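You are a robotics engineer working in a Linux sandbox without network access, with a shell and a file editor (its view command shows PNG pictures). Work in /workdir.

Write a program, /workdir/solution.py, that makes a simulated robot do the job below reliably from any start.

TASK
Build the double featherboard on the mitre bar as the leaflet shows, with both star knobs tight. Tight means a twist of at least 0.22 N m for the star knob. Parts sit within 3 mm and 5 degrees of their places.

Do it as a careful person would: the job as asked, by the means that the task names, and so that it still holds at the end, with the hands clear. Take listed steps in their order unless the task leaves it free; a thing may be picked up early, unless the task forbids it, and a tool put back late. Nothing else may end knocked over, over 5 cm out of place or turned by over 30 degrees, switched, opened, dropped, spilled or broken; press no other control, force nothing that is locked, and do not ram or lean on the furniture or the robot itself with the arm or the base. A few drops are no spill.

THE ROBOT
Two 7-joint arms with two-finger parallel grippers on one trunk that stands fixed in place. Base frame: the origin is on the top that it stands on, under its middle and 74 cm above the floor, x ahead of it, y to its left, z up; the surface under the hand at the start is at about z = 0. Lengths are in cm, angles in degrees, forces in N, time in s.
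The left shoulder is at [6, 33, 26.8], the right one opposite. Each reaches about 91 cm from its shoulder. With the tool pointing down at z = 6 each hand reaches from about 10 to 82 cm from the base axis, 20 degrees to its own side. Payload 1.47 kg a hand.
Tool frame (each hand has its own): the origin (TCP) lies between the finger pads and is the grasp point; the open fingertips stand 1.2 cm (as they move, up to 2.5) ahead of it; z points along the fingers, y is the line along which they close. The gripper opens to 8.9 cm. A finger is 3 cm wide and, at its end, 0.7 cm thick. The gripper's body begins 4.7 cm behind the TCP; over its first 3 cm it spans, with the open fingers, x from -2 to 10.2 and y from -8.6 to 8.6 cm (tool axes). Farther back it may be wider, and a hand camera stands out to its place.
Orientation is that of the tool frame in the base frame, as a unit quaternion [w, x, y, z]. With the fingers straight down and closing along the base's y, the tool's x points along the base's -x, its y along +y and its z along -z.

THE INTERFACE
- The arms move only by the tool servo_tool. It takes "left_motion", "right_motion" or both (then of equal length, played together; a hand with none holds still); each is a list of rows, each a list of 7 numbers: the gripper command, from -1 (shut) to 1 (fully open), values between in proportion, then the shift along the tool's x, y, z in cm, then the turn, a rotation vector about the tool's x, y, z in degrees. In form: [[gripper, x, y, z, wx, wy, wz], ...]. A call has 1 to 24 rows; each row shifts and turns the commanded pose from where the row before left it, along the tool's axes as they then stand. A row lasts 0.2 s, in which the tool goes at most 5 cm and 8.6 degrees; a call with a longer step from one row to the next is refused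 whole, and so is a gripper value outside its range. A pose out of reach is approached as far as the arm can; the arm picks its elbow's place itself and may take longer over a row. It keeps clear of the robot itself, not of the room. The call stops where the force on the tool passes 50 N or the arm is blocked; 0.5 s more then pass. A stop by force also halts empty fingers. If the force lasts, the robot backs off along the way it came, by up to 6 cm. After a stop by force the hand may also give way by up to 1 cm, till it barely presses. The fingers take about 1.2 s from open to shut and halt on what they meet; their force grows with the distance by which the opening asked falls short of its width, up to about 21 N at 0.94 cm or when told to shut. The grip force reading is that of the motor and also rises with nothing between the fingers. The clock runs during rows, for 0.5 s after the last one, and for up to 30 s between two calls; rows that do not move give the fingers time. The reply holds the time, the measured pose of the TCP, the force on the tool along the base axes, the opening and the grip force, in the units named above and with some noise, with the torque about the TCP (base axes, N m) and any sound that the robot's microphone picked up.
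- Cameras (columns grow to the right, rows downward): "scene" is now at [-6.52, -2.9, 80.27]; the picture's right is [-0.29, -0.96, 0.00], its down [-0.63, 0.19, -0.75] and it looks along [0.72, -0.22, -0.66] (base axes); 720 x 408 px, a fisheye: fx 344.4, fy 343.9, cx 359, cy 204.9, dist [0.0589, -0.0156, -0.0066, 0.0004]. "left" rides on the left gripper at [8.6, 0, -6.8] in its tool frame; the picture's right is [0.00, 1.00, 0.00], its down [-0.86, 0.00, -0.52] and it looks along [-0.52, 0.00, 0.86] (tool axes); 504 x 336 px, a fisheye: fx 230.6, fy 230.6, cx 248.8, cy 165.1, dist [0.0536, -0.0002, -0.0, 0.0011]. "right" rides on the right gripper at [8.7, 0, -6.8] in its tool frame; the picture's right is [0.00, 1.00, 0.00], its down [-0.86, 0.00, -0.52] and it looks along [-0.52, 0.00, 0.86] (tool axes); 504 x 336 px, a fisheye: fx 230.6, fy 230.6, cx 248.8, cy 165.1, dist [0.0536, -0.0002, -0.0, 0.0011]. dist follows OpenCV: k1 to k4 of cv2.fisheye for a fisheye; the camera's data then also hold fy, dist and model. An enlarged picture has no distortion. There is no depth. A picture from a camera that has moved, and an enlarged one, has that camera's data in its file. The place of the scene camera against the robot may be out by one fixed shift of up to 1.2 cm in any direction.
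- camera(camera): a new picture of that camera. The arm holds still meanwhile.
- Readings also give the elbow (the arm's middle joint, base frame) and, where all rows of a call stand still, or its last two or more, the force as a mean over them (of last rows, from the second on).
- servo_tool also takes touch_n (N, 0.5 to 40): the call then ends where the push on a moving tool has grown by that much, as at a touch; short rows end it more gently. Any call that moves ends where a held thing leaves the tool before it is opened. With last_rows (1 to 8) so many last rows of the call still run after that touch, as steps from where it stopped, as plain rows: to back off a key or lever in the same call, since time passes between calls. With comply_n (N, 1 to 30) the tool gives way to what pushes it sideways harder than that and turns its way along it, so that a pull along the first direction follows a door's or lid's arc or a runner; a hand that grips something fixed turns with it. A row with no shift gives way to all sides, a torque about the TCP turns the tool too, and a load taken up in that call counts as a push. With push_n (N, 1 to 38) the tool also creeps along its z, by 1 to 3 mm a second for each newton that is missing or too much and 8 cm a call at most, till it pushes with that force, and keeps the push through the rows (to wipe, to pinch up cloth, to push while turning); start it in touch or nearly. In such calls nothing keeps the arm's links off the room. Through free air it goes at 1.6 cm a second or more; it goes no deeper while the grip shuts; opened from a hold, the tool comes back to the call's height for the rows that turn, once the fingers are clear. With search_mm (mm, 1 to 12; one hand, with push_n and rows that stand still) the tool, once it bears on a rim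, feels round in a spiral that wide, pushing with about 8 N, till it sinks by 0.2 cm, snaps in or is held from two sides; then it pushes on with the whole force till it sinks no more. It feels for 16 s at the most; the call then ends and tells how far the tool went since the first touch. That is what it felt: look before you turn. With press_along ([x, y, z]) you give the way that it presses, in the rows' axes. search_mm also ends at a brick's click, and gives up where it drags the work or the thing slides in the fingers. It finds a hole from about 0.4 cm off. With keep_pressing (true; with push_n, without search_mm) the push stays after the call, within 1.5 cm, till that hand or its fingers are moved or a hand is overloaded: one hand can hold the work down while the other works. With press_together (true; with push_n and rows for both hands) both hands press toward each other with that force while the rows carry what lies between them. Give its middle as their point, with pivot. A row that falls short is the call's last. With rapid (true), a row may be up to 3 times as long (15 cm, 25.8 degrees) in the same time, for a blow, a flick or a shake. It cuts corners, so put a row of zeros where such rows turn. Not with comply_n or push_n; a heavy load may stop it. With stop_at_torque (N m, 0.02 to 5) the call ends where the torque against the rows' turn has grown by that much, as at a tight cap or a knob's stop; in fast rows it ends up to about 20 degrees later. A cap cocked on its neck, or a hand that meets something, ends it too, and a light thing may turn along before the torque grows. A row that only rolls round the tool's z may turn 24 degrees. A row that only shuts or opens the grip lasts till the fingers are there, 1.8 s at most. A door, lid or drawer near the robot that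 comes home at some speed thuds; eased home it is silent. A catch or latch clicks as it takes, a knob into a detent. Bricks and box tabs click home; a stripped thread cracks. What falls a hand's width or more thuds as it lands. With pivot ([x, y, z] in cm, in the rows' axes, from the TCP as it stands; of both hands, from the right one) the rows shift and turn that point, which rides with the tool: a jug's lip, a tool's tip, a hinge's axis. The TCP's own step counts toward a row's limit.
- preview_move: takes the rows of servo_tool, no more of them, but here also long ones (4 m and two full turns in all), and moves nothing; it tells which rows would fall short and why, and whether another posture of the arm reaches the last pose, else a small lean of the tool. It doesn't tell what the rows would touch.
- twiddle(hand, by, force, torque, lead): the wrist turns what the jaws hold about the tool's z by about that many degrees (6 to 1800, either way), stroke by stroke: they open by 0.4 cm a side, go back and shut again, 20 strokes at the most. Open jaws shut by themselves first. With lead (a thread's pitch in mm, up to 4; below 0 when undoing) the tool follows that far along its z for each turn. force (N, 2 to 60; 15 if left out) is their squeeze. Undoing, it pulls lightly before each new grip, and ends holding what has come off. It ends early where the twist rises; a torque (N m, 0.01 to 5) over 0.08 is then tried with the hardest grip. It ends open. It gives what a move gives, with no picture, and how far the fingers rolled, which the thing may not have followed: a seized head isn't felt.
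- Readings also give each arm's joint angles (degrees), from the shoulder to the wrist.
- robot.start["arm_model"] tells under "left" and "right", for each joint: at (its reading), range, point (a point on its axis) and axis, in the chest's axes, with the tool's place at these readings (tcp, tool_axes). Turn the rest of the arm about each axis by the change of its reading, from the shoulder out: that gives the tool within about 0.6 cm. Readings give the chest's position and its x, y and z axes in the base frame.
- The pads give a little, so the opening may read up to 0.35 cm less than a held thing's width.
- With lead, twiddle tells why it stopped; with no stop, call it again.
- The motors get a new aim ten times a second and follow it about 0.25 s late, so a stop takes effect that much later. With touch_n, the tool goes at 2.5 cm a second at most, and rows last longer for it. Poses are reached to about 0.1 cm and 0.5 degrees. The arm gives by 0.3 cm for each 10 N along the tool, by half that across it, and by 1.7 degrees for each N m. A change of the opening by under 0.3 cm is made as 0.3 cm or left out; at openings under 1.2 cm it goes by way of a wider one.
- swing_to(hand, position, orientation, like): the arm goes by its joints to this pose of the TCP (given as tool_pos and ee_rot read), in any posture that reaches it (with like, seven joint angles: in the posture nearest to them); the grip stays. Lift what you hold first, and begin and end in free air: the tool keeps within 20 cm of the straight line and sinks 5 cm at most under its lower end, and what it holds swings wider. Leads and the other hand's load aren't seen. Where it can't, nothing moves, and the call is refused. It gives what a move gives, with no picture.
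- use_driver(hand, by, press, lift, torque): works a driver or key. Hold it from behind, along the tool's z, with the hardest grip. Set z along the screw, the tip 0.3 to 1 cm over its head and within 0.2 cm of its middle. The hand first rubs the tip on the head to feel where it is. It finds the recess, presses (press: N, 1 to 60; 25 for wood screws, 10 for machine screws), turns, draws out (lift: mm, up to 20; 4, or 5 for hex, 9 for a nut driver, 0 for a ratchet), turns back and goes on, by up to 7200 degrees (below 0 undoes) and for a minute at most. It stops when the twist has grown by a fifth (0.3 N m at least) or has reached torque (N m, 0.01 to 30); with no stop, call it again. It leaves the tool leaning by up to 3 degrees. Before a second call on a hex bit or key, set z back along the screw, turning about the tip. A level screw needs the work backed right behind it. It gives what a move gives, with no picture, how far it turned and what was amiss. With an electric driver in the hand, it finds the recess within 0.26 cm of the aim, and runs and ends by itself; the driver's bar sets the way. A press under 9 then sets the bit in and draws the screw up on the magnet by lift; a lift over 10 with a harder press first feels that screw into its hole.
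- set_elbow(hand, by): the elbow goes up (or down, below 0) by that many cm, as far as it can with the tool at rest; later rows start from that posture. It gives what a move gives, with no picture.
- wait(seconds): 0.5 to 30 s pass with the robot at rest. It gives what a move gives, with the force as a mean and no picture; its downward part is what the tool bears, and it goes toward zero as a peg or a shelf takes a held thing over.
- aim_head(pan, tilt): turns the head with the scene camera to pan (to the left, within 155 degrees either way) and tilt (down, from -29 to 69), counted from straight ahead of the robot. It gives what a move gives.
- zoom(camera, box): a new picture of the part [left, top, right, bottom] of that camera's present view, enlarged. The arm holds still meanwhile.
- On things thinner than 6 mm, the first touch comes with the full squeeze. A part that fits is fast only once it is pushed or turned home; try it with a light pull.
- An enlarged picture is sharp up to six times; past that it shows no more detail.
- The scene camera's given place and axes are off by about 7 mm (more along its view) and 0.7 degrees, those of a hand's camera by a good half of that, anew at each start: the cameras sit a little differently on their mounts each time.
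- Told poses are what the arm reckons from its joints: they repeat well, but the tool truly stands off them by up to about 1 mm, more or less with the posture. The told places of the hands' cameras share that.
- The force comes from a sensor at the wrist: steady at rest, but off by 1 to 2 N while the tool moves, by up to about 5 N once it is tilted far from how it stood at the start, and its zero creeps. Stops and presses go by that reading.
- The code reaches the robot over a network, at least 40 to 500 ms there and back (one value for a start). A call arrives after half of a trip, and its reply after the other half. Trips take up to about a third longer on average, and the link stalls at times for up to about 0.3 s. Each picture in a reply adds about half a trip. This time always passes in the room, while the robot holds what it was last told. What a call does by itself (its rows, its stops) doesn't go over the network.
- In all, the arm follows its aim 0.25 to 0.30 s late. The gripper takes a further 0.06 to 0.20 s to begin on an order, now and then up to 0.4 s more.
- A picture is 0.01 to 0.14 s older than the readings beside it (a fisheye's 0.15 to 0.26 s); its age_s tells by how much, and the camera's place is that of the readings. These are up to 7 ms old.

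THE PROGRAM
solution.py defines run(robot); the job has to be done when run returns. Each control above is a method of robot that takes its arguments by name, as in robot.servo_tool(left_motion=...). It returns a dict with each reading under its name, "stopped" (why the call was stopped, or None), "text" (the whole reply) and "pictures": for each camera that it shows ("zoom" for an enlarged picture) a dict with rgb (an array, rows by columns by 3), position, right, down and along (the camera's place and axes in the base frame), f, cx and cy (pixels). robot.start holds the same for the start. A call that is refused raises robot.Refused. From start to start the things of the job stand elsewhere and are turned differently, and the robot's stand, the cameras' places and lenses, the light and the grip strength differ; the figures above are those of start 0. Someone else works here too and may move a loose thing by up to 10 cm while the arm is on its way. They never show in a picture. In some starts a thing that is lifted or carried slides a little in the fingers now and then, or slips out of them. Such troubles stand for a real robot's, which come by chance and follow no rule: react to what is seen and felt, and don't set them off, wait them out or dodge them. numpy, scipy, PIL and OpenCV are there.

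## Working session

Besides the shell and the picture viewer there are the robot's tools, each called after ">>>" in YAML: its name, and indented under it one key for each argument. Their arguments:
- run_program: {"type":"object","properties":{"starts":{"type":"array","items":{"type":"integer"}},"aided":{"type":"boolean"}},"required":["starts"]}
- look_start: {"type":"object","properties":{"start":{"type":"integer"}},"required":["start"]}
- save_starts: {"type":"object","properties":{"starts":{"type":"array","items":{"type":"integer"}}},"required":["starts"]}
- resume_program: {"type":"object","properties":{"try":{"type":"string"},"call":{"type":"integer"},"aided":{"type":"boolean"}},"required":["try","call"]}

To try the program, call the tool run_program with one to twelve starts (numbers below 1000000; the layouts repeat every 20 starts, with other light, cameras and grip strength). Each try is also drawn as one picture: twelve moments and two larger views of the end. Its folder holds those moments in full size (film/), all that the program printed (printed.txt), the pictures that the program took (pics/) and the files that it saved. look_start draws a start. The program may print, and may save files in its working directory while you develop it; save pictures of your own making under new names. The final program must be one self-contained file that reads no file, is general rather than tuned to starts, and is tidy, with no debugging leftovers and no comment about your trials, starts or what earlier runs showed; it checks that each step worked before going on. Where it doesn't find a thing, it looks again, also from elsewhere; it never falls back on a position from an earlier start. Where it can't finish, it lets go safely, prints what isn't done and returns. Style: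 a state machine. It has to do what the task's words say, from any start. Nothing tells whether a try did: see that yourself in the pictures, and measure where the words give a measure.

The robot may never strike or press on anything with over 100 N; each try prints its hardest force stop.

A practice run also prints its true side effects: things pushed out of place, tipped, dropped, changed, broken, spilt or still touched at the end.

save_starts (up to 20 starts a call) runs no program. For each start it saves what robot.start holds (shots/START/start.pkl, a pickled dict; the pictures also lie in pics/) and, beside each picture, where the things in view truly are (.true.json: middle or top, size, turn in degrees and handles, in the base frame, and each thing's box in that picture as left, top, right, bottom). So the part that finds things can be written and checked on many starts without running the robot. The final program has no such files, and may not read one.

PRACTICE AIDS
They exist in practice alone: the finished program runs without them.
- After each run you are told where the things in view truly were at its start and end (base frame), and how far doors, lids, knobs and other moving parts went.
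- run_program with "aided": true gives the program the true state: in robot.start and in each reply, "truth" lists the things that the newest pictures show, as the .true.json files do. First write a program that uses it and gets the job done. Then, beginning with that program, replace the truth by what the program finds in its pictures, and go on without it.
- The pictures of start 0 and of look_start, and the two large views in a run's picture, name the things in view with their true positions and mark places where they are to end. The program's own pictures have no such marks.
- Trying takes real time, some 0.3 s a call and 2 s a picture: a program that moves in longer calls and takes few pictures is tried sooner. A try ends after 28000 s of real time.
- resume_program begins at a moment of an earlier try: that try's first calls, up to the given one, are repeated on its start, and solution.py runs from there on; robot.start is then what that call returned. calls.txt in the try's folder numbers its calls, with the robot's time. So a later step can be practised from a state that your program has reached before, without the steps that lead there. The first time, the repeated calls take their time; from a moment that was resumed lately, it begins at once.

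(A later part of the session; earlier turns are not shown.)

```bash
cd /workdir; cat src/6_job.py
```

```text
# ---------------------------------------------------------------- the job

THREAD_PITCH_MM = 1.25
KNOB_TORQUE = 0.5
LEAST_KNOB_TORQUE = 0.35    # will do where the fingers slip first
LEAST_KNOB_TURN = 1400
MAX_RETRIES = 20
MAX_BUMPS = 1
MAX_SWING = 28.0
HAND_OVER = (40.0, 0.0, 30.0)
ARM_ERROR = 0.4     # how far a hand may stand off its readings, from one posture to the next
CALIBRATION_VIEWS = ((-55, 3, 5), (40, -4, -5), (100, 4, -4), (155, -3, 5), (0, 4, 5), (0, -3, -6))
SEARCH_VIEWS = ((7, 26), (12, 9), (-6, 9), (-6, -9), (12, -9), (7, -26))
FEELING_OFFSETS = [(0, 0, 0)] * 2 + [radius * level(0, 0, 0, yaw + side)[:3, 1]
                                     for radius, gap in ((0.2, 60), (0.42, 30))
                                     for yaw in range(0, 180, gap) for side in (0, 180)]


def twist_at(stopped):
    """The torque at which the screwing of a knob ended, as far as the reason for the stop tells."""
    told = re.search(r"(\d[\d.]*) N m\b", stopped)
    return float(told[1]) if told else KNOB_TORQUE if "torque" in stopped else 0.0


class Job:
    """The state machine: each state is a method that returns the next one."""

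    def __init__(self, robot):
        self.setbacks = (Setback, robot.Refused, ValueError, cv2.error)     # the last two: a fit broke down
        self.arms = [Arm(robot, "left"), Arm(robot, "right")]
        self.head = Head(robot)
        self.bench = Bench()
        self.retries = 0                # since the last part was fitted
        self.arm = None                 # the arm at work
        self.studs_seen_by = None       # the arm that has measured them since they were last touched
        self.part = None                # the part being fetched or held
        self.grip = None                # its pose in the tool's frame
        self.sight_error = np.zeros(3)  # what the hand's camera adds to that pose
        self.hanging_force = 0.0        # what the wrist reads while it hangs free
        self.misses = 0                 # times it came down on the studs' tips
        self.felt_tips = STUD_TIP       # their height, by this arm's readings
        self.lifted = False             # it has left the spot where it lay
        self.home = False               # it was felt to be seated, or tight
        self.turned = 0.0               # how far a knob has been screwed on

    def run(self):
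        state = self.find_bar
        while state:
            try:
                state = state()
            except self.setbacks as setback:
                state = self.retry(self.recover, setback)

    def retry(self, state, reason):
        print(reason)
        self.retries += 1
        return self.give_up if self.retries > MAX_RETRIES or self.bumps > MAX_BUMPS else state

    @property
    def bumps(self):
        return sum(arm.bumps for arm in self.arms)

    @property
    def step(self):
        return self.bench.todo[0]

    @property
    def kind(self):
        return self.step.kind

    # ---- helpers

    def park(self, arm):
        """Takes a hand out of the way, its camera turned away from the other hand."""
        x, y = self.bench.bar[:2, 3]
        arm.travel(pointing_down((max(x + 7, 35), y + PARKING * arm.outward, 24), -90 * arm.outward))

    def other(self, arm):
        return self.arms[arm is self.arms[0]]

    def use(self, arm):
        self.park(self.other(arm))
        self.arm = arm

    def arms_by_nearness(self, place):
        side = place[1, 3] - self.bench.bar[1, 3]
        return self.arms if side > 8 or (side > -8 and place[1, 3] > 6) else self.arms[::-1]

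    def stand_over_bar(self, turn=0):
        arm = self.arm
        yaw = self.bench.work_yaw(arm) + turn * arm.outward
        arm.jaws(FULL_OPENING)
        arm.travel(pointing_down((*arm.bar[:2, 3], CLEAR_Z + 1), yaw))

    def measure_studs(self):
        """Renews this arm's idea of the bar's pose from the studs that have no knob yet."""
        capped = [step.y for step in self.bench.fitted if step.kind is KNOB]
        for turn in (0, 50, 100):
            self.stand_over_bar(turn)
            if self.sees_studs([y for y in STUDS if y not in capped]):
                self.studs_seen_by = self.arm
                return
        if self.kind not in self.bench.last_seen:    # else the part that fell may lie on their tips
            raise Setback("the studs are not where they were")

    def sees_studs(self, studs):
        """Looks for these studs' tips and, if they show, moves the arm's idea of the bar to suit."""
        arm, tips = self.arm, stud_tips(self.step.seat + 1.0, studs)
        view = arm.look(apply(arm.bar, tips.top[:, :3]), 1.6)
        seen = best_fit(view, tips, arm.bar, (0.15, 0.15, 0, 0, 0, 0.6 if len(studs) > 1 else 0), ARM_ERROR)
        if seen.match > 0.45:
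            arm.bar = seen.place
        return seen.match > 0.45

    def descend(self, grasp):
        """Brings the open fingers close over a part, feeling for anything in their way."""
        arm = self.arm
        if apart(arm.aim, grasp.near) > 1 or angle_between(arm.aim, grasp.tool) > 8:
            arm.travel(grasp.over)
        arm.jaws(grasp.opening)
        if arm.aim[2, 3] > max(grasp.near[2, 3], CLEAR_Z) + 1:
            arm.go(at_height(grasp.near, max(grasp.near[2, 3], CLEAR_Z)))
        if arm.move(grasp.near, 2.5, touch_n=6.0):
            self.bench.failed_grasps.append(grasp)
            raise Setback(f"something is in the way to the {self.kind.name}")

    def check_hold(self):
        if not self.arm.holds(self.kind):
            raise Setback(f"the {self.kind.name} slipped in the fingers or out of them")

    def held(self):
        return self.arm.tool @ self.grip

    def look_in_hand(self, way, slack):
        """The part's pose in the tool's frame as the hand's camera sees it, or None."""
        arm, kind = self.arm, self.part.kind
        view = arm.look(apply(self.held(), kind.hull), 0.8)
        self.check_hold()
        view.pose = arm.camera @ arm.mount
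        seen = held_place(view, kind, shifted(self.grip, self.sight_error), way, slack)
        return shifted(seen.place, -self.sight_error) if seen.match > 0.4 else None

    def renew_grip(self):
        """Looks whether the part has slid down or swung in the fingers; tells whether it showed."""
        seen = self.look_in_hand(-UP @ self.arm.tool[:3, :3], 0.02)
        if seen is not None:
            self.grip = seen
        return seen is not None

    def tool_over(self, height):
        """The tool pose that holds the part level over its place, its underside at that height."""
        arm, kind = self.arm, self.kind
        place = at_height(arm.bar @ self.step.place, height) @ pose(FEELING_OFFSETS[self.misses])
        yaw = self.bench.work_yaw(arm) + (120 if kind is KNOB and arm.side == "left" else 0)
        turn = wrapped(yaw - yaw_of(place @ inverse(self.grip)))
        if kind.long:
            turn = kind.period * round(turn / kind.period)
        return place @ level(0, 0, 0, turn) @ inverse(self.grip)

    def convey(self, target, speed):
        """Moves the held part through free air."""
        stopped = self.arm.move(target, speed)
        self.part.place = self.held()
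        self.check_hold()
        if stopped:
            raise Setback(f"carrying the {self.kind.name} was stopped: {stopped}")

    def lift_to(self, height, speed):
        rise = height - self.part.kind.lowest(self.held())
        if rise > 0.1:
            self.convey(shifted(self.arm.aim, rise * UP), speed)

    def bring_over(self, height, speed):
        for target in self.arm.way_to(self.tool_over(height)):
            self.convey(target, speed)

    def sink_to(self, height, speed, force):
        """Lowers the held part's underside to that height; tells whether it touched on the way."""
        drop = self.held()[2, 3] - height
        touched = self.arm.move(shifted(self.arm.aim, -drop * UP), speed, touch_n=force)
        self.check_hold()
        return bool(touched)

    def on_studs(self):
        """Whether the held part is clearly below the studs' tips, as far as the stack leaves room."""
        place = self.held()
        depth = np.clip((STUD_TOP - self.step.seat - MAX_OVERHANG) / 2, 0.3, 0.8)
        return apart(place, self.arm.bar @ self.step.place) < 0.9 and place[2, 3] < STUD_TIP - depth

    def let_go(self):
        """Opens the fingers a little and draws them off the part."""
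        arm = self.arm
        if arm.command < -0.9:
            arm.jaws(arm.opening + 1.2)
        if arm.aim[2, 3] < CLEAR_Z:
            arm.move(arm.aim @ pose((0, 0, -2.5)) if tilt_of(arm.aim) < 150 else arm.aim, 4.0)
            arm.rise(CLEAR_Z + 1, 6.0)

    # ---- states: getting ready

    def find_bar(self):
        """Looks for the mitre bar, with the head turned several ways if need be."""
        box = (12, -32, 52, 32)
        for pan, tilt in ((0, 62), (20, 60), (-20, 60)):
            self.head.turn(pan, tilt)
            found = sightings(self.head.look(box), BAR, box, [BOARD_TOP], slack=1.0)
            if found:
                x, y = found[0].place[:2, 3]
                self.bench.bar = level(x, y, BOARD_TOP, wrapped(yaw_of(found[0].place), 180))
                return self.calibrate
            for arm in self.arms:
                arm.travel(pointing_down((38, 36 * arm.outward, 30), 90 * arm.outward))
        raise Setback("the mitre bar is not in sight")

    def calibrate(self):
        """Learns how a hand's camera truly sits, from views of the bar from several sides."""
        bench, arm = self.bench, next((arm for arm in self.arms if arm.bar is None), None)
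        if arm is None:
            return self.survey
        self.use(arm)
        arm.jaws(FULL_OPENING)
        views, bars, cameras = [], [], []
        for turn, x, y in CALIBRATION_VIEWS:
            arm.travel(pointing_down(apply(at_height(bench.bar, TRAVEL_Z), (x, y, 0)),
                                     bench.work_yaw(arm) + (turn + 7 * self.retries) * arm.outward))
            view = arm.look(apply(bench.bar, BAR.hull), 1.5)
            found = sightings(view, BAR, box_round(bench.bar, 4), BOARD_TOP + np.array([-1, 0, 1]), 1.0)
            if found:
                place = fit([view], BAR, found[0].place, (0.3, 0.3, 0.3, 0.7, 0.7, 1), (0.2, 0.1))[0]
                views.append(view)
                bars.append(place @ level(0, 0, 0, 0 if place[:3, 1] @ bench.bar[:3, 1] > 0 else 180))
                cameras.append(inverse(arm.tool) @ view.told)
        if len(views) < 5:
            raise Setback("the hand's camera does not see the mitre bar well")
        mount, bar = mount_from(views, bars)
        for view in views:
            view.pose = view.told @ mount
        bar, change = fit(views, BAR, bar, (0.2, 0.2, 0, 0, 0, 0.3), (0.15, 0.08, 0.05), (0.2,) * 6)
        if np.median([outline_match(view, BAR, bar) for view in views]) < 0.6:
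            raise Setback("the views of the mitre bar do not agree")
        arm.camera = frame(np.mean(cameras, 0)[:3, :3], np.mean(cameras, 0)[:3, 3])
        arm.mount, arm.bar, bench.bar = mount @ change, bar, bar
        return self.calibrate

    def survey(self):
        """Notes where the loose parts lie, from the head with both arms out of the way."""
        bench = self.bench
        for arm in self.arms:
            self.park(arm)
        self.head.turn(0, 62)
        if not bench.fitted:
            view = self.head.look(box_round(bench.bar, 14))
            for found in sightings(view, BAR, box_round(bench.bar, 4), [BOARD_TOP], 0.3)[:1]:
                seen = level(*found.place[:3, 3], wrapped(yaw_of(found.place), 180))
                self.head.mount = inverse(view.told) @ bench.bar @ inverse(seen) @ view.pose
        bench.loose = []
        views = [(self.head.look(box), box) for box in bench.halves()]
        for view, box in views:
            bench.add(bench.loose_in(view, {step.kind for step in bench.todo}, box))
        known = [one for one in bench.loose if one.kind is self.kind and one.match > 0.75]
        if len(known) < sum(step.kind is self.kind for step in bench.todo):
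            for view, box in views:
                bench.add(bench.loose_in(view, [self.kind], box, fallen=True))
        return self.choose

    # ---- states: fetching a part

    def choose(self):
        """Picks the leaflet's next part, the nearer arm that can take it and, of two studs, the farther."""
        bench = self.bench
        known = [one for one in bench.loose if one.kind in self.kind.forms]
        if not known:
            return self.search
        clear = [one for one in known if one.match > 0.7] or [likeliest(known, bench.bar)]
        self.part = min(clear, key=lambda one: apart(one.place, bench.bar))
        pair = [step for step in bench.todo if step.kind is self.kind]
        pair.sort(key=lambda step: -max(apart(bench.bar @ step.place, one.place) for one in known))
        bench.todo[:len(pair)] = pair
        arms = self.arms_by_nearness(self.part.place)
        self.use(next((arm for arm in arms if bench.grasp_for(arm, self.part)), arms[0]))
        if self.studs_seen_by is not self.arm:
            self.measure_studs()
        return self.approach

    def search(self):
        """Looks with the hands' cameras where the part was last known to be, then all over the board."""
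        bench = self.bench
        spots = [bench.last_seen[self.kind]] if self.kind in bench.last_seen else []
        for place in spots + [bench.bar @ pose((x, y, 0)) for x, y in SEARCH_VIEWS]:
            self.use(self.arms_by_nearness(place)[0])
            over = pointing_down((*place[:2, 3], TRAVEL_Z + 3), bench.work_yaw(self.arm) + 20 * self.retries)
            if self.arm.posture(over) is not None:
                self.arm.jaws(FULL_OPENING)
                self.arm.travel(over)
                box = box_round(over, 14)
                found = bench.loose_in(self.arm.look(box_corners(box)), [self.kind], box, fallen=True)
                if found:
                    bench.add(found)
                    return self.choose
        bench.false_leads = []
        self.retries += 2
        raise Setback(f"no loose {self.kind.name} is in sight")

    def approach(self):
        """Goes over the part and measures it from high up and from close by."""
        arm, kind, part, bench = self.arm, self.kind, self.part, self.bench
        arm.travel(bench.view_of(arm, part))
        arm.jaws(FULL_OPENING)
        found = []
        for margin in (1.5, 12.0):
            box = box_round(part.place, margin)
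            far = arm.look(apply(part.place, kind.hull), margin + 1)
            seen = bench.loose_in(far, [kind], box)
            if not seen or seen[0].match < 0.8 or kind in bench.last_seen:
                seen = bench.loose_in(far, [kind], box, fallen=True)
            found = seen or found
            if found and found[0].match > 0.7:
                break
        if not found:
            bench.false_leads.append(replace(part))
            return self.retry(self.survey, f"the {kind.name} is no longer where it was")
        expected, best = part.place, likeliest(found, part.place)
        part.kind, part.place = best.kind, best.place
        if apart(part.place, expected) > 2.5:
            return self.retry(self.choose, f"the {kind.name} has moved")
        grasp = bench.grasp_for(arm, part)
        if not grasp and bench.grasp_for(self.other(arm), part):
            return self.retry(self.choose, f"only the other hand gets at the {kind.name}")
        if not grasp:
            return self.push_out
        self.descend(grasp)
        seen = close_place(far, arm.look(apply(part.place, kind.hull), 0.8), part, bench.floor_under)
        if seen.match < 0.4:
            bench.false_leads.append(replace(part))
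            return self.retry(self.approach, f"the {kind.name} does not lie as it seemed")
        part.place = seen.place
        return self.grasp

    def grasp(self):
        """Closes the fingers on the part, which centres it, and notes how it looks in them."""
        arm, kind, part, bench = self.arm, self.kind, self.part, self.bench
        grasp = bench.grasp_for(arm, part)
        if not grasp:
            return self.push_out
        self.descend(grasp)
        touched = arm.move(grasp.tool, 2.0, touch_n=4.0)
        leeway = 0.4 * kind.height if kind.long else 0.15
        if not touched or arm.aim[2, 3] < grasp.tool[2, 3] + leeway:
            arm.jaws(0.0)
        if not arm.holds(kind):
            bench.failed_grasps.append(grasp)
            self.let_go()
            state = self.push_out if kind.long and len(bench.failed_grasps) % 3 == 0 else self.approach
            return self.retry(state, f"the fingers did not get hold of the {kind.name}")
        bench.stands += part.stand
        grip = inverse(arm.tool) @ part.place
        self.grip, self.sight_error = shifted(grip, (0, -apply(grip, kind.middle)[1], 0)), np.zeros(3)
        self.lifted, self.home, self.misses, self.turned = True, False, 0, 0.0
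        if tilt_of(part.place) > MAX_TILT:
            return self.retry(self.set_down, f"the {kind.name} has to be stood up")
        if part.kind is not kind:
            return self.retry(self.turn_over, f"the {kind.name} lies upside down")
        seen = self.look_in_hand((1, 0, 0), 0.1)
        if seen is not None:
            self.sight_error = np.clip(seen[:3, 3] - self.grip[:3, 3], -0.06, 0.06) * (1, 0, 1)
            self.grip = shifted(seen, -self.sight_error)
        return self.carry

    def carry(self):
        """Brings the part over the studs; where there is room it stays low, in case it should fall."""
        arm = self.arm
        low_way, height = self.bench.route(self.part, arm.bar @ self.step.place)
        self.convey(shifted(arm.aim, 1.5 * UP), 3.0)
        if np.linalg.norm(low_way) > 3:
            self.lift_to(LOW_CARRY, 6.0)
            self.convey(shifted(arm.aim, low_way), 8.0)
        self.lift_to(height, 8.0)
        self.bring_over(height, 10.0)
        return self.enter

    # ---- states: fitting a part

    def enter(self):
        """Lines the part up as it now sits in the fingers and feels it onto the studs' tips."""
        if not self.renew_grip() and self.retries < MAX_RETRIES / 2:
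            raise Setback(f"the {self.kind.name} does not sit in the fingers as it was taken")
        if tilt_of(self.grip) < 180 - MAX_SWING:
            raise Setback(f"the {self.kind.name} has swung in the fingers")
        self.hanging_force = self.arm.value("ft_force")[2]
        self.bring_over(STUD_TIP + 1.0, 3.0)
        touched = self.sink_to(STUD_TIP - 1.2, 0.7, 5.0)
        self.felt_tips = self.held()[2, 3] if touched else STUD_TIP
        if self.kind is KNOB:
            return self.start_thread if touched else self.miss
        return self.lower if self.on_studs() else self.miss

    def miss(self):
        """Lifts the part off the tips for another try, a little to one side."""
        self.lift_to(STUD_TIP + 1.5, 3.0)
        if self.misses + 1 == len(FEELING_OFFSETS):
            raise Setback(f"the {self.kind.name} does not go onto the studs")
        self.misses += 1
        return self.sight_stud if self.misses == 1 else self.enter

    def sight_stud(self):
        """Holds the part aside to see a stud from this very posture, on which the arm's errors depend."""
        arm = self.arm
        to_camera = unit(((arm.tool @ arm.camera)[:3, 3] - self.held()[:3, 3]) * (1, 1, 0))
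        stud = self.step.y or max(STUDS, key=lambda y: y * arm.bar[:3, 1] @ to_camera)
        self.convey(shifted(arm.aim, 4.0 * (arm.bar[:3, 0] if self.kind.long else -to_camera)), 5.0)
        arm.bar = at_height(arm.bar, self.felt_tips - STUD_TOP)
        self.sees_studs([stud])
        arm.bar = at_height(arm.bar, BOARD_TOP)
        return self.enter

    def lower(self):
        """Slides the part down the studs until it or the fingertips meet the stack."""
        seat = BOARD_TOP + self.step.seat
        for _ in range(3):
            tips = finger_corners(self.arm.tool, self.kind.width)[:, 2].min()
            stop = seat + max(self.held()[2, 3] - tips, 0)
            if self.held()[2, 3] < stop + 0.6 or not self.sink_to(stop + 0.4, 2.5, 8.0):
                self.sink_to(seat - 0.3, 0.4, 3.0)
            if self.held()[2, 3] < stop + 0.3:
                self.home = True
                return self.verify
            self.renew_grip()
        raise Setback(f"the {self.kind.name} sticks on the studs")

    def start_thread(self):
        """Turns the knob into its first thread and tries it with a light pull before letting go."""
        arm = self.arm
        rows = [np.r_[0, 0, 0, -8.0 * self.grip[:3, 2]]] * 24
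        arm.servo(rows, push_n=4.0, pivot=self.grip[:3, 3].tolist(), stop_at_torque=0.15)
        arm.aim = start = arm.tool
        for _ in range(8):
            arm.move(shifted(arm.aim, 0.1 * UP), 0.5)
            arm.rest(3)
            self.check_hold()
            if arm.value("ft_force")[2] < self.hanging_force - 2.0:
                arm.move(shifted(arm.aim, -0.1 * UP), 0.5)
                self.part.place = self.held()
                return self.tighten
            if arm.tool[2, 3] > start[2, 3] + 0.3:
                break
        return self.miss

    def tighten(self):
        """Takes the knob squarely on the stud's axis and screws it down until the twist rises."""
        arm, knob = self.arm, self.part.place
        arm.jaws(KNOB.width + 1.2)
        yaw = yaw_of(arm.aim) + wrapped(yaw_of(knob) + 90 - yaw_of(arm.aim), KNOB.period)
        tool = pointing_down((*(arm.bar @ self.step.place)[:2, 3],
                              knob[2, 3] + KNOB.grip_z + fingertips(KNOB.width)), yaw)
        arm.go(at_height(tool, max(tool[2, 3], arm.aim[2, 3])), 4.0)
        arm.move(tool, 2.0, touch_n=4.0)
        stopped = None
        while not stopped and self.turned < 3 * LEAST_KNOB_TURN:
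            stopped = arm.twiddle(by=1080, lead=THREAD_PITCH_MM, torque=KNOB_TORQUE)
            self.turned += max(abs(arm.reading.get("fingers rolled", 0.0)), 0 if stopped else 360)
        if not stopped or twist_at(stopped) < LEAST_KNOB_TORQUE:
            raise Setback(f"the star knob does not get tight: {stopped or 'it keeps turning'}")
        if self.turned < LEAST_KNOB_TURN:
            arm.twiddle(by=-self.turned - 360, lead=-THREAD_PITCH_MM)
            self.turned = 0.0
            raise Setback("the star knob binds before it is down")
        self.home = True
        return self.verify

    def verify(self):
        """Lets go and looks from over the bar whether the part lies in its place."""
        arm, kind, bench = self.arm, self.kind, self.bench
        self.let_go()
        self.studs_seen_by = None
        for turn in (0, 70) if self.home else (0,):
            self.stand_over_bar(turn)
            if not self.home and kind is not KNOB:
                self.sees_studs(STUDS)
            place = arm.bar @ self.step.place
            seen = fitted_place(arm.look(apply(place, kind.hull), 0.8), kind, place, ARM_ERROR * self.home)
            if seen.match > 0.45:
                break
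        else:
            self.lifted = False
            bench.note_fall(self.part)
            return self.choose
        if kind is KNOB and not self.home:
            self.part.place = seen.place
            return self.tighten
        print(f"{kind.name} fitted")
        bench.fitted.append(bench.todo.pop(0))
        bench.loose.remove(self.part)
        bench.failed_grasps = []
        self.lifted, self.retries = False, 0
        if not bench.todo:
            return self.finish
        self.measure_studs()
        return self.choose

    # ---- states: trouble and the end

    def push_out(self):
        """Pushes a part that lies wedged in to where the fingers have room beside it."""
        arm = self.arm
        if self.retries > 1:    # else a fresh look comes first
            tool, way = self.bench.push_for(arm, self.part)
            arm.travel(at_height(tool, CLEAR_Z))
            arm.jaws(0.0)
            if not arm.move(tool, 2.5, touch_n=4.0):
                if arm.move(shifted(tool, PUSH_LENGTH * way), 2.5, touch_n=10.0):
                    self.bench.barred_way = way
                self.bench.last_seen[self.kind] = shifted(arm.aim, self.part.kind.radius * way)
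                arm.move(tool, 2.5, touch_n=4.0)    # farther on, the other hand may bar the way up
            self.let_go()
        return self.retry(self.survey, f"the fingers had no room at the {self.kind.name}")

    def turn_over(self):
        """Passes a comb that is upside down to the other hand, which takes it from its top side."""
        giver, taker, kind = self.arm, self.other(self.arm), self.kind
        self.lift_to(CLEAR_Z, 4.0)
        self.renew_grip()
        giver.travel(giver.facing(HAND_OVER, kind.width))
        self.part.place = self.held()
        self.check_hold()
        along = apply(inverse(self.grip), (0, 0, fingertips(kind.width)))[1]
        beside = (kind.grip_x, along - np.copysign(4.0, along), kind.height - kind.grip_z)
        tool = taker.facing(apply(self.held(), beside), kind.width)
        taker.jaws(kind.width + 2.0)
        taker.travel(tool @ pose((0, 0, -8)))
        if not taker.move(tool, 2.5, touch_n=6.0):
            taker.jaws(0.0)
        if taker.holds(kind):
            self.part.kind, self.part.place = kind, self.held() @ pose((0, 0, kind.height), (180, 0, 0))
            self.arm, self.grip = taker, inverse(taker.tool) @ self.part.place
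        idle = self.other(self.arm)
        idle.jaws(kind.width + 2.0)
        idle.go(idle.aim @ pose((0, 0, -10)), 5.0)
        return self.set_down

    def set_down(self):
        """Puts the held part on a free spot of the board, to take it afresh."""
        arm = self.arm
        self.use(arm)
        tool = self.bench.rest_for(arm, self.part, self.grip)
        arm.rise(arm.aim[2, 3] + 2.0, 3.0)
        arm.travel(shifted(tool, 2.5 * UP))
        arm.move(shifted(tool, -0.8 * UP), 1.0, touch_n=3.0)
        self.part.place, self.lifted = self.held(), False
        self.let_go()
        return self.choose

    def recover(self):
        """After a setback: finds out what the hand holds and carries on from there."""
        if self.arm and self.arm.loaded():
            return self.verify if self.on_studs() else self.set_down
        if self.lifted:
            return self.verify
        if self.arm:
            self.let_go()
        return self.survey if all(arm.bar is not None for arm in self.arms) else self.find_bar

    def finish(self):
        self.clear_hands()
        print("the featherboard is built")

    def give_up(self):
        with suppress(*self.setbacks):
            if self.arm and self.arm.loaded() and not self.on_studs() and not self.bumps:
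                self.set_down()
        self.clear_hands()
        print("not done:", ", ".join(step.kind.name for step in self.bench.todo))

    def clear_hands(self):
        with suppress(*self.setbacks):
            if self.arm:
                if self.arm.loaded():
                    self.arm.move(at_height(self.arm.aim, 3.0), 2.0, touch_n=3.0)
                self.let_go()
                for arm in self.arms:
                    self.park(arm)


def run(robot):
    Job(robot).run()
```

```bash
cd /workdir; cat src/5_bench.py
```

```text
# ---------------------------------------------------------------- the bench

BOARD = (-10.0, -39.0, 22.0, 39.0)      # the kit board, from the bar in its cradle
LOW_CARRY = BOARD_TOP + 4.3
MAX_TILT = 35.0                         # a part that leans more has to be stood up first
MAX_LEAN = 62.0                         # leaning more, the wrist would meet the board
PARKING = 27.0                          # an idle hand waits this far to its side of the bar's middle
PUSH_LENGTH = 14                        # takes a wedged part past the stack
MAX_OVERHANG = 0.45                     # fingertips farther below a part would meet the stack too soon


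@dataclass
class Grasp:
    tool: np.ndarray
    opening: float

    @property
    def near(self):
        return self.tool @ pose((0, 0, -3.5))

    @property
    def over(self):
        return at_height(self.near, TRAVEL_Z)

    def clearance_on_way(self, obstacles):
        down = np.linspace(self.over[:3, 3], self.near[:3, 3], 12)
        way = np.vstack([down, np.linspace(self.near[:3, 3], self.tool[:3, 3], 4)]) - self.tool[:3, 3]
        return hand_clearance(self.tool, self.opening, (obstacles - way[:, None]).reshape(-1, 3))

    def resembles(self, other):
        return apart(self.tool, other.tool) < 1.5 and angle_between(self.tool, other.tool) < 25


def hides(obstacles, point, camera):
    """Whether the obstacles stand between a point and a camera."""
    offsets, way = obstacles - point, unit(camera[:3, 3] - point)
    return bool(np.any((offsets @ way > 1.5) & (np.linalg.norm(np.cross(offsets, way), axis=1) < 1.2)))


def holds_on(part, best_yaw):
    """Ways to take a part: the fingertips' pose, a point that they must pass, and a cost."""
    kind, place = part.kind, part.place
    tilt = tilt_of(place)
    if tilt <= MAX_TILT or kind.long:
        first = 90 if kind.period else best_yaw - yaw_of(place)
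        yaws = first + np.arange(0, 360, min(kind.period, 180) or 15)
        offsets = (0, 0.9, -0.9, 2.5, -2.5) if kind.long else (0, 0.9, -0.9)
        for yaw, lean, offset in product(yaws, (0, 10, -10, 20, -20), offsets):
            tips = pointing_down((kind.grip_x, 0, kind.grip_z), yaw) @ leaning(lean) @ pose((offset, 0, 0))
            yield place @ tips, apply(place, (kind.grip_x, 0, kind.height)), abs(lean) / 60 + abs(offset) / 6
        return
    if tilt > 180 - MAX_TILT:
        yaws = yaw_of(place) + 90 + np.arange(0, 360, kind.period or 30)
    else:
        heading = np.degrees(np.arctan2(-place[1, 2], -place[0, 2]))
        yaws = (heading, heading + 180) if kind.reversible else (heading,)
    for yaw, ease in product(yaws, (0, 10, 20, 30)):
        lean = ease - np.clip(tilt - MAX_LEAN, 0, 20)
        yield pointing_down(part.middle, yaw) @ leaning(lean) @ pose((0.6, 0, 0.7)), part.middle, ease / 30


class Bench:
    """What is known to lie where, and where that leaves room for a hand."""

    def __init__(self):
        self.bar = None
        self.todo = leaflet_steps()
        self.fitted = []
        self.loose = []
        self.stands = []
        self.last_seen = {}
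        self.false_leads = []
        self.failed_grasps = []
        self.barred_way = np.zeros(3)

    def work_yaw(self, arm):
        """The fingers close across the bar, with the camera on the inner side."""
        return yaw_of(self.bar) + 90 * arm.outward

    def halves(self):
        x, y = self.bar[:2, 3]
        return [(x + BOARD[0] - 5, y + low, x + BOARD[2] + 2, y + low + 48) for low in (-45, -3)]

    def stack(self):
        return [Sighting(step.kind, self.bar @ step.place, 1.0) for step in self.fitted]

    def tiers(self):
        """What a part may come to lie on: the cradle, the bar and the long parts of the stack."""
        base = [Sighting(kind, self.bar, 1.0) for kind in (CRADLE, BAR_BODY)]
        return base + [one for one in self.stack() if one.kind.long]

    def floors_in(self, box, kind):
        """The heights to which a part may have fallen, each with its share of box."""
        yield BOARD_TOP, box
        floors = [apply(one.place, one.kind.hull) for one in self.tiers()]
        if kind.long:    # it may hang on the studs' tips
            floors.append(apply(self.bar, [(x, y, STUD_TOP) for x, y in rectangle(2.5, 2.5)]))
        for points in floors:
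            low, high = np.maximum(box[:2], points.min(0)[:2]), np.minimum(box[2:], points.max(0)[:2])
            if all(low < high):
                yield points[:, 2].max(), (*low, *high)

    def loose_in(self, view, kinds, box, fallen=False):
        """The parts of these kinds that show in box and are neither look-alikes nor fitted."""
        alike = {step.kind for step in self.todo if any(step.kind.resembles(kind) for kind in kinds)}
        found = [one for kind in alike
                 for one in sightings(view, kind, box, BOARD_TOP + np.array(kind.rests))]
        if fallen:
            kinds = [form for kind in kinds for form in kind.forms]
            found += [one for kind in kinds for height, share in self.floors_in(box, kind)
                      for one in strays(view, kind, share, height, self.floor_under)]
            tilted = [replace(aligned(view, one.kind, one.place, 1.0), tint=one.tint) for one in self.loose
                      if one.kind in kinds and not one.flat and view.inside(view.project(one.middle))]
            found += confirmed(view, tilted, self.floor_under)
        found = [one for one in found if not any(map(one.agrees_with, self.false_leads))
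                 and (one.kind.long or one.kind.lowest(one.place) > self.floor_under(one.middle) - 0.6)]
        showing = [one for one in self.stack()
                   if one.kind.long or one.middle[2] > self.floor_under(one.middle)]
        return [one for one in distinct(view, found) if one.kind in kinds and not any(
            one.kind.resembles(other.kind) and seem_apart(view, one, other) < 1.0 for other in showing)]

    def add(self, found):
        """Notes the sightings; of two that show the same part, the better one stays."""
        candidates, self.loose = sorted(self.loose + found, key=lambda one: -one.merit), []
        for one in candidates:
            alike = [other for other in self.loose if other.kind.name == one.kind.name]
            if all(apart(one.place, other.place) > 2 for other in alike):
                self.loose.append(one)

    def note_fall(self, part):
        """Expects a part that left the fingers to lie right below, and puts it first in line."""
        part.place = level(*part.place[:2, 3], self.floor_under(part.middle), yaw_of(part.place))
        part.match = part.tint = 1.0
        self.last_seen[self.todo[0].kind], self.false_leads = part.place, []

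    def floor_under(self, point):
        """The height of what lies highest there: the stack, the kit board or the table."""
        x, y, _ = apply(inverse(self.bar), point)
        tops = [one.place[2, 3] + one.kind.height for one in self.tiers() if one.kind.covers(x, y)]
        return max(tops, default=BOARD_TOP if BOARD[0] < x < BOARD[2] and BOARD[1] < y < BOARD[3] else 0.0)

    def obstacles(self, part):
        """Points on the cradle, the bar, its studs, the stands and all parts but this one."""
        points = [polygon(kind.outline, kind.height, 0.4) for kind in (CRADLE, BAR_BODY)]
        points += [segment((0, y, 0), (0, y, STUD_TOP), 0.4) for y in STUDS]
        if part.kind.lowest(part.place) < BOARD_TOP - 0.8:
            points.append(polygon([BOARD[:2], BOARD[2:0:-1], BOARD[2:], BOARD[::3]], 0.0, 0.5))
        others = [one for one in self.stack() + self.loose if one is not part]
        return np.vstack([apply(self.bar, np.vstack(points)[:, :3]), *self.stands]
                         + [np.vstack([apply(one.place, one.kind.solid), *one.stand]) for one in others])

    def within_reach(self, arm, tool):
        """Whether the arm gets there clear of the leaflet, the other hand and whatever stands beside."""
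        x, y, _ = apply(inverse(self.bar) @ tool, [(0, 0, 0), (0, 0, -WRIST_LENGTH), arm.camera[:3, 3]]).T
        return (x.max() < BOARD[2] and np.abs(y).max() < (BOARD[3] + 2 if leans(tool) else SIDE_ROOM)
                and (-arm.outward * y).max() < PARKING - 10 and arm.reaches(tool))

    def view_of(self, arm, part):
        """A pose from which the hand's camera sees the part, as near as may be to that of the grasp."""
        grasp = self.grasp_for(arm, part)
        if grasp:
            return grasp.over
        over = pointing_down((*part.middle[:2], TRAVEL_Z + 3), self.work_yaw(arm))
        return over @ level(0, 0, 0, 180 * hides(self.obstacles(part), part.middle, over @ arm.camera))

    def grasp_for(self, arm, part):
        """The grasp within reach, if any, that has the best hold, view and room round the hand."""
        kind, best_yaw = part.kind, self.work_yaw(arm)
        floor = min(self.floor_under(part.middle), kind.lowest(part.place) + 0.3)
        deepest = max(floor - 0.03, kind.lowest(part.place) - MAX_OVERHANG)
        obstacles = self.obstacles(part)
        obstacles = obstacles[obstacles[:, 2] > floor + 0.05]
        closest = obstacles[np.argsort(np.linalg.norm(obstacles - part.middle, axis=1))[:900]]
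        options = []
        for (tips, point, cost), extra in product(holds_on(part, best_yaw), (1.6, 0.9)):
            tool, opening = tips @ pose((0, 0, -fingertips(kind.width))), kind.width + extra
            lowest = min(finger_corners(tool, gap)[:, 2].min() for gap in (kind.width, opening))
            back = UP - tool[2, 1] * tool[:3, 1]    # upward, with the part still midway between the fingers
            grasp = Grasp(shifted(tool, max(deepest - lowest, 0) * back / back[2]), opening)
            overlap = fingertips(kind.width) - apply(inverse(grasp.tool), point)[2]
            room = hand_clearance(grasp.tool, opening, closest)
            if overlap > 0.12 and room > 0:
                cost += abs(wrapped(yaw_of(tool) - best_yaw)) / 400 - min(room, 0.6)
                cost += 0.5 * sum(map(grasp.resembles, self.failed_grasps))
                cost += sum(hides(obstacles, part.middle, at @ arm.camera) for at in (grasp.over, grasp.near))
                if kind is WASHER:    # pinched where it overhangs, it flips away
                    cost += 0.5 * any(self.floor_under(part.middle + side * tool[:3, 1]) < floor - 0.4
                                      for side in (-1.3, 1.3))
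                options.append((cost - min(overlap, 0.5) - extra / 7, grasp))
        for _, grasp in sorted(options, key=lambda option: option[0]):
            if grasp.clearance_on_way(obstacles) > 0 and self.within_reach(arm, grasp.tool):
                return grasp
        return None

    def push_for(self, arm, part):
        """Where shut fingers come down at the end of a part on the board, and the way to push it."""
        obstacles, hull = self.obstacles(part), apply(part.place, part.kind.hull) - part.middle
        yaws = yaw_of(part.place if part.kind.long else self.bar) + np.array([0, 180])
        ways = sorted((level(0, 0, 0, yaw)[:3, 1] for yaw in yaws), key=lambda way: -(hull @ way).min())
        asides = (0, 0.6, -0.6, 1.2, -1.2) if part.kind.lowest(part.place) < BOARD_TOP + 1 else ()
        pushes = sorted(product(asides, ways, yaws), key=lambda push: push[1] @ self.barred_way > 0.5)
        for aside, way, yaw in pushes:
            start = part.middle + ((hull @ way).min() - 1.8) * way + aside * np.cross(UP, way)
            tool = pointing_down(start + fingertips(0) * UP, yaw)
            room = [hand_clearance(shifted(tool, far * way), 0.0, obstacles) for far in range(PUSH_LENGTH)]
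            if (min(Grasp(tool, 0.0).clearance_on_way(obstacles), *room) > 0 and self.within_reach(arm, tool)
                    and self.floor_under(part.middle + (PUSH_LENGTH + 4) * way) == BOARD_TOP):
                return tool, way
        raise Setback(f"the {arm.side} hand cannot get at the {part.kind.name}")

    def route(self, part, goal):
        """How far a part can be carried low on its way to goal, and the height that clears the rest."""
        obstacles = self.obstacles(part)
        way = np.linspace((0, 0), goal[:2, 3] - part.place[:2, 3], 20)
        gaps = np.linalg.norm(part.place[:2, 3] + way[:, None] - obstacles[:, :2], axis=2)
        heights = ((gaps < part.kind.radius + 5) * obstacles[:, 2]).max(1) + 1.4
        low = max(np.argmax(heights > LOW_CARRY) - 1, 0)
        return np.r_[way[low], 0], max(heights.max(), STUD_TIP + 1.5)

    def rest_for(self, arm, part, grip):
        """Gives a held part a free spot, where it can be taken again; returns the tool pose for it.

        The part comes to stand as upright as the hand can lean.
        """
        kind, obstacles = part.kind, self.obstacles(part)
        tallness = np.maximum(obstacles[:, 2] - BOARD_TOP - 1.0, 0)
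        berths = 2.0 if kind.long else 2.0 + tallness    # a round part may topple and need the hand any way
        lean = np.degrees(np.arctan2(grip[0, 2], -grip[2, 2]))
        lean = np.clip(wrapped(lean - 50, 180 if kind.reversible else 360) + 50, -20, MAX_LEAN)
        spots = apply(self.bar, [(x, y, 0) for x in np.arange(BOARD[0] + 4, BOARD[2] - 5, 2.0)
                                 for y in np.arange(BOARD[1] + 4, BOARD[3] - 3, 2.0)])
        for point in sorted(spots, key=lambda point: np.linalg.norm(point - part.middle)):
            for turn in (0,) if kind.long else (0, 30, -30, 60, -60):
                tool = pointing_down((0, 0, 0), self.work_yaw(arm) + turn) @ leaning(lean)
                anchor = np.r_[apply(tool @ grip, kind.middle)[:2], kind.lowest(tool @ grip)]
                tool = shifted(tool, point - anchor)
                part.place = tool @ grip
                hull = apply(part.place, kind.hull[::3])
                if (all(self.floor_under(corner) == BOARD_TOP for corner in hull)
                        and np.all(np.linalg.norm(hull[:, None, :2] - obstacles[:, :2], axis=2) > berths)
                        and hand_clearance(tool, kind.width + 1.6, obstacles) > 0.8
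                        and self.within_reach(arm, tool) and self.grasp_for(arm, part)):
                    return tool
        raise Setback(f"there is no free spot for the {kind.name}")
```

```bash
cd /workdir; grep -n "def strays" -A75 src/3_vision.py; ls runs/072_start8814; sed -n '150,175p' runs/072_start8814/calls.txt | cut -c1-330
```

```text
294:def strays(view, kind, box, height, floor_under):
295-    """Like sightings, but for parts that have fallen to about that height and may lie tilted."""
296-    guesses = []
297-    eye = view.pose[:3, 3]
298-    for lead in spot(view, kind, height, box, least=0.3):
299-        tint = tint_match(view, kind, lead)
300-        if tint < 0.4 and height == BOARD_TOP:
301-            continue
302-        ray = apply(lead, kind.middle + kind.height / 2 * UP) - eye
303-        on_top = not kind.long and floor_under(eye + ray) < height + 0.1    # maybe of a part of like colour
304-        poses = []
305-        for turn in resting_turns(kind, lead) if tint > 0.4 or on_top else [level(0, 0, 0, yaw_of(lead))]:
306-            lying = min(floor_under(eye + ray), height) - kind.lowest(turn)
307-            z = height - 0.3 if height > STUD_TIP - 0.1 else lying
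308-            middle = eye + ray * (z + apply(turn, kind.middle)[2] - eye[2]) / ray[2]
309-            place = shifted(turn, middle - apply(turn, kind.middle))
310-            if not edge_on(view, kind, place):
311-                poses.append(aligned(view, kind, place, 1.2))
312-        best = [one.place for one in sorted(poses, key=lambda one: -one.match)[:6]]
313-        if kind is KNOB:    # it may also rest on a single lobe
314-            best += [best[0] @ level(0, 0, 0, spin) for spin in (15, 30, 45)]
315-        guesses += [Sighting(kind, place, 0.0, tint) for place in best]
316-    return confirmed(view, guesses, floor_under)
317-
318-
319-def edge_on(view, kind, place):
320-    """Whether a flat part would hide its face from the view; any straight line then matches it."""
321-    return kind.height < kind.radius and place[:3, 2] @ unit(view.pose[:3, 3] - place[:3, 3]) < 0.3
322-
323-
324-def confirmed(view, guesses, floor_under):
325-    """Those guesses at a fallen part's pose that the view bears out, each fitted to it."""
326-    fits = [replace(one, place=resting_place([view], one.kind, one.place, floor_under)) for one in guesses]
327-    found = [replace(one, match=outline_match(view, one.kind, one.place)) for one in fits
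328-             if not edge_on(view, one.kind, one.place)]
329-    return [one for one in found if one.match > (0.55 if one.telling_tint else 0.7)]
330-
331-
332-def resting_turns(kind, lead):
333-    """The ways in which a fallen part may be turned; a long one about as lead shows it."""
334-    if kind.long:
335-        return [level(0, 0, 0, yaw_of(lead)) @ pose(turn=(pitch, roll, 0))
336-                for pitch in (-24, -16, -8, 0, 8, 16, 24) for roll in range(-45, 46, 15)]
337-    return [level(0, 0, 0, yaw) @ pose(turn=(0, tilt, 0)) for tilt in kind.tilts
338-            for yaw in np.arange(0, 360 if tilt % 180 else max(kind.period, 1), 15)]
339-
340-
341-def distinct(view, found):
342-    """The best of each group of sightings that show the same thing."""
343-    best = []
344-    for one in sorted(found, key=lambda one: -one.merit):
345-        if all(seem_apart(view, one, other) > min(one.kind.radius, other.kind.radius, 4.0)
346-               for other in best):
347-            best.append(one)
348-    return best
349-
350-
351-def likeliest(found, place):
352-    """Of the sightings that are about as good as the best, the one nearest to place."""
353-    best = max(one.merit for one in found)
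354-    return min((one for one in found if one.merit > best - 0.15), key=lambda one: apart(one.place, place))
355-
356-
357-def zoom_box(lens, camera, points):
358-    """The part of a camera's wide view that holds the points; lens is any such view."""
359-    uv = lens.pixels(apply(inverse(camera), points))
360-    size = np.array(lens.picture["rgb"].shape[1::-1])
361-    low = np.clip(uv.min(0), 0, size - 30)
362-    high = np.clip(uv.max(0), low + 30, size)
363-    return [int(value) for value in (*low, *high)]
364-
365-
366-def mount_from(views, bars):
367-    """The camera mount's correction and the bar's pose that agree best with single-view fits."""
368-    def poses(values):
369-        return pose(values[:3], values[3:6]), level(*values[6:8], BOARD_TOP, values[8])
calls.txt
film
film.png
job_115.pkl
job_145.pkl
job_156.pkl
job_47.pkl
job_83.pkl
log.txt
pics
printed.txt
solution.py
state.pkl
trace.txt
150 243.1 s servo_tool
151 243.3 s zoom
152 245.0 s servo_tool
153 246.1 s swing_to
154 247.2 s servo_tool
155 247.3 s zoom
156 248.1 s zoom
157 254.6 s swing_to
158 258.0 s swing_to
159 259.1 s servo_tool
160 260.1 s servo_tool
161 260.3 s zoom
162 261.7 s servo_tool
163 263.1 s swing_to
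164 264.2 s servo_tool
165 264.3 s zoom
166 266.8 s servo_tool
167 267.9 s servo_tool
168 271.4 s servo_tool
169 272.4 s servo_tool
170 272.6 s zoom
171 274.6 s servo_tool
172 276.3 s swing_to
173 277.6 s servo_tool
174 278.6 s servo_tool
175 282.1 s servo_tool
```

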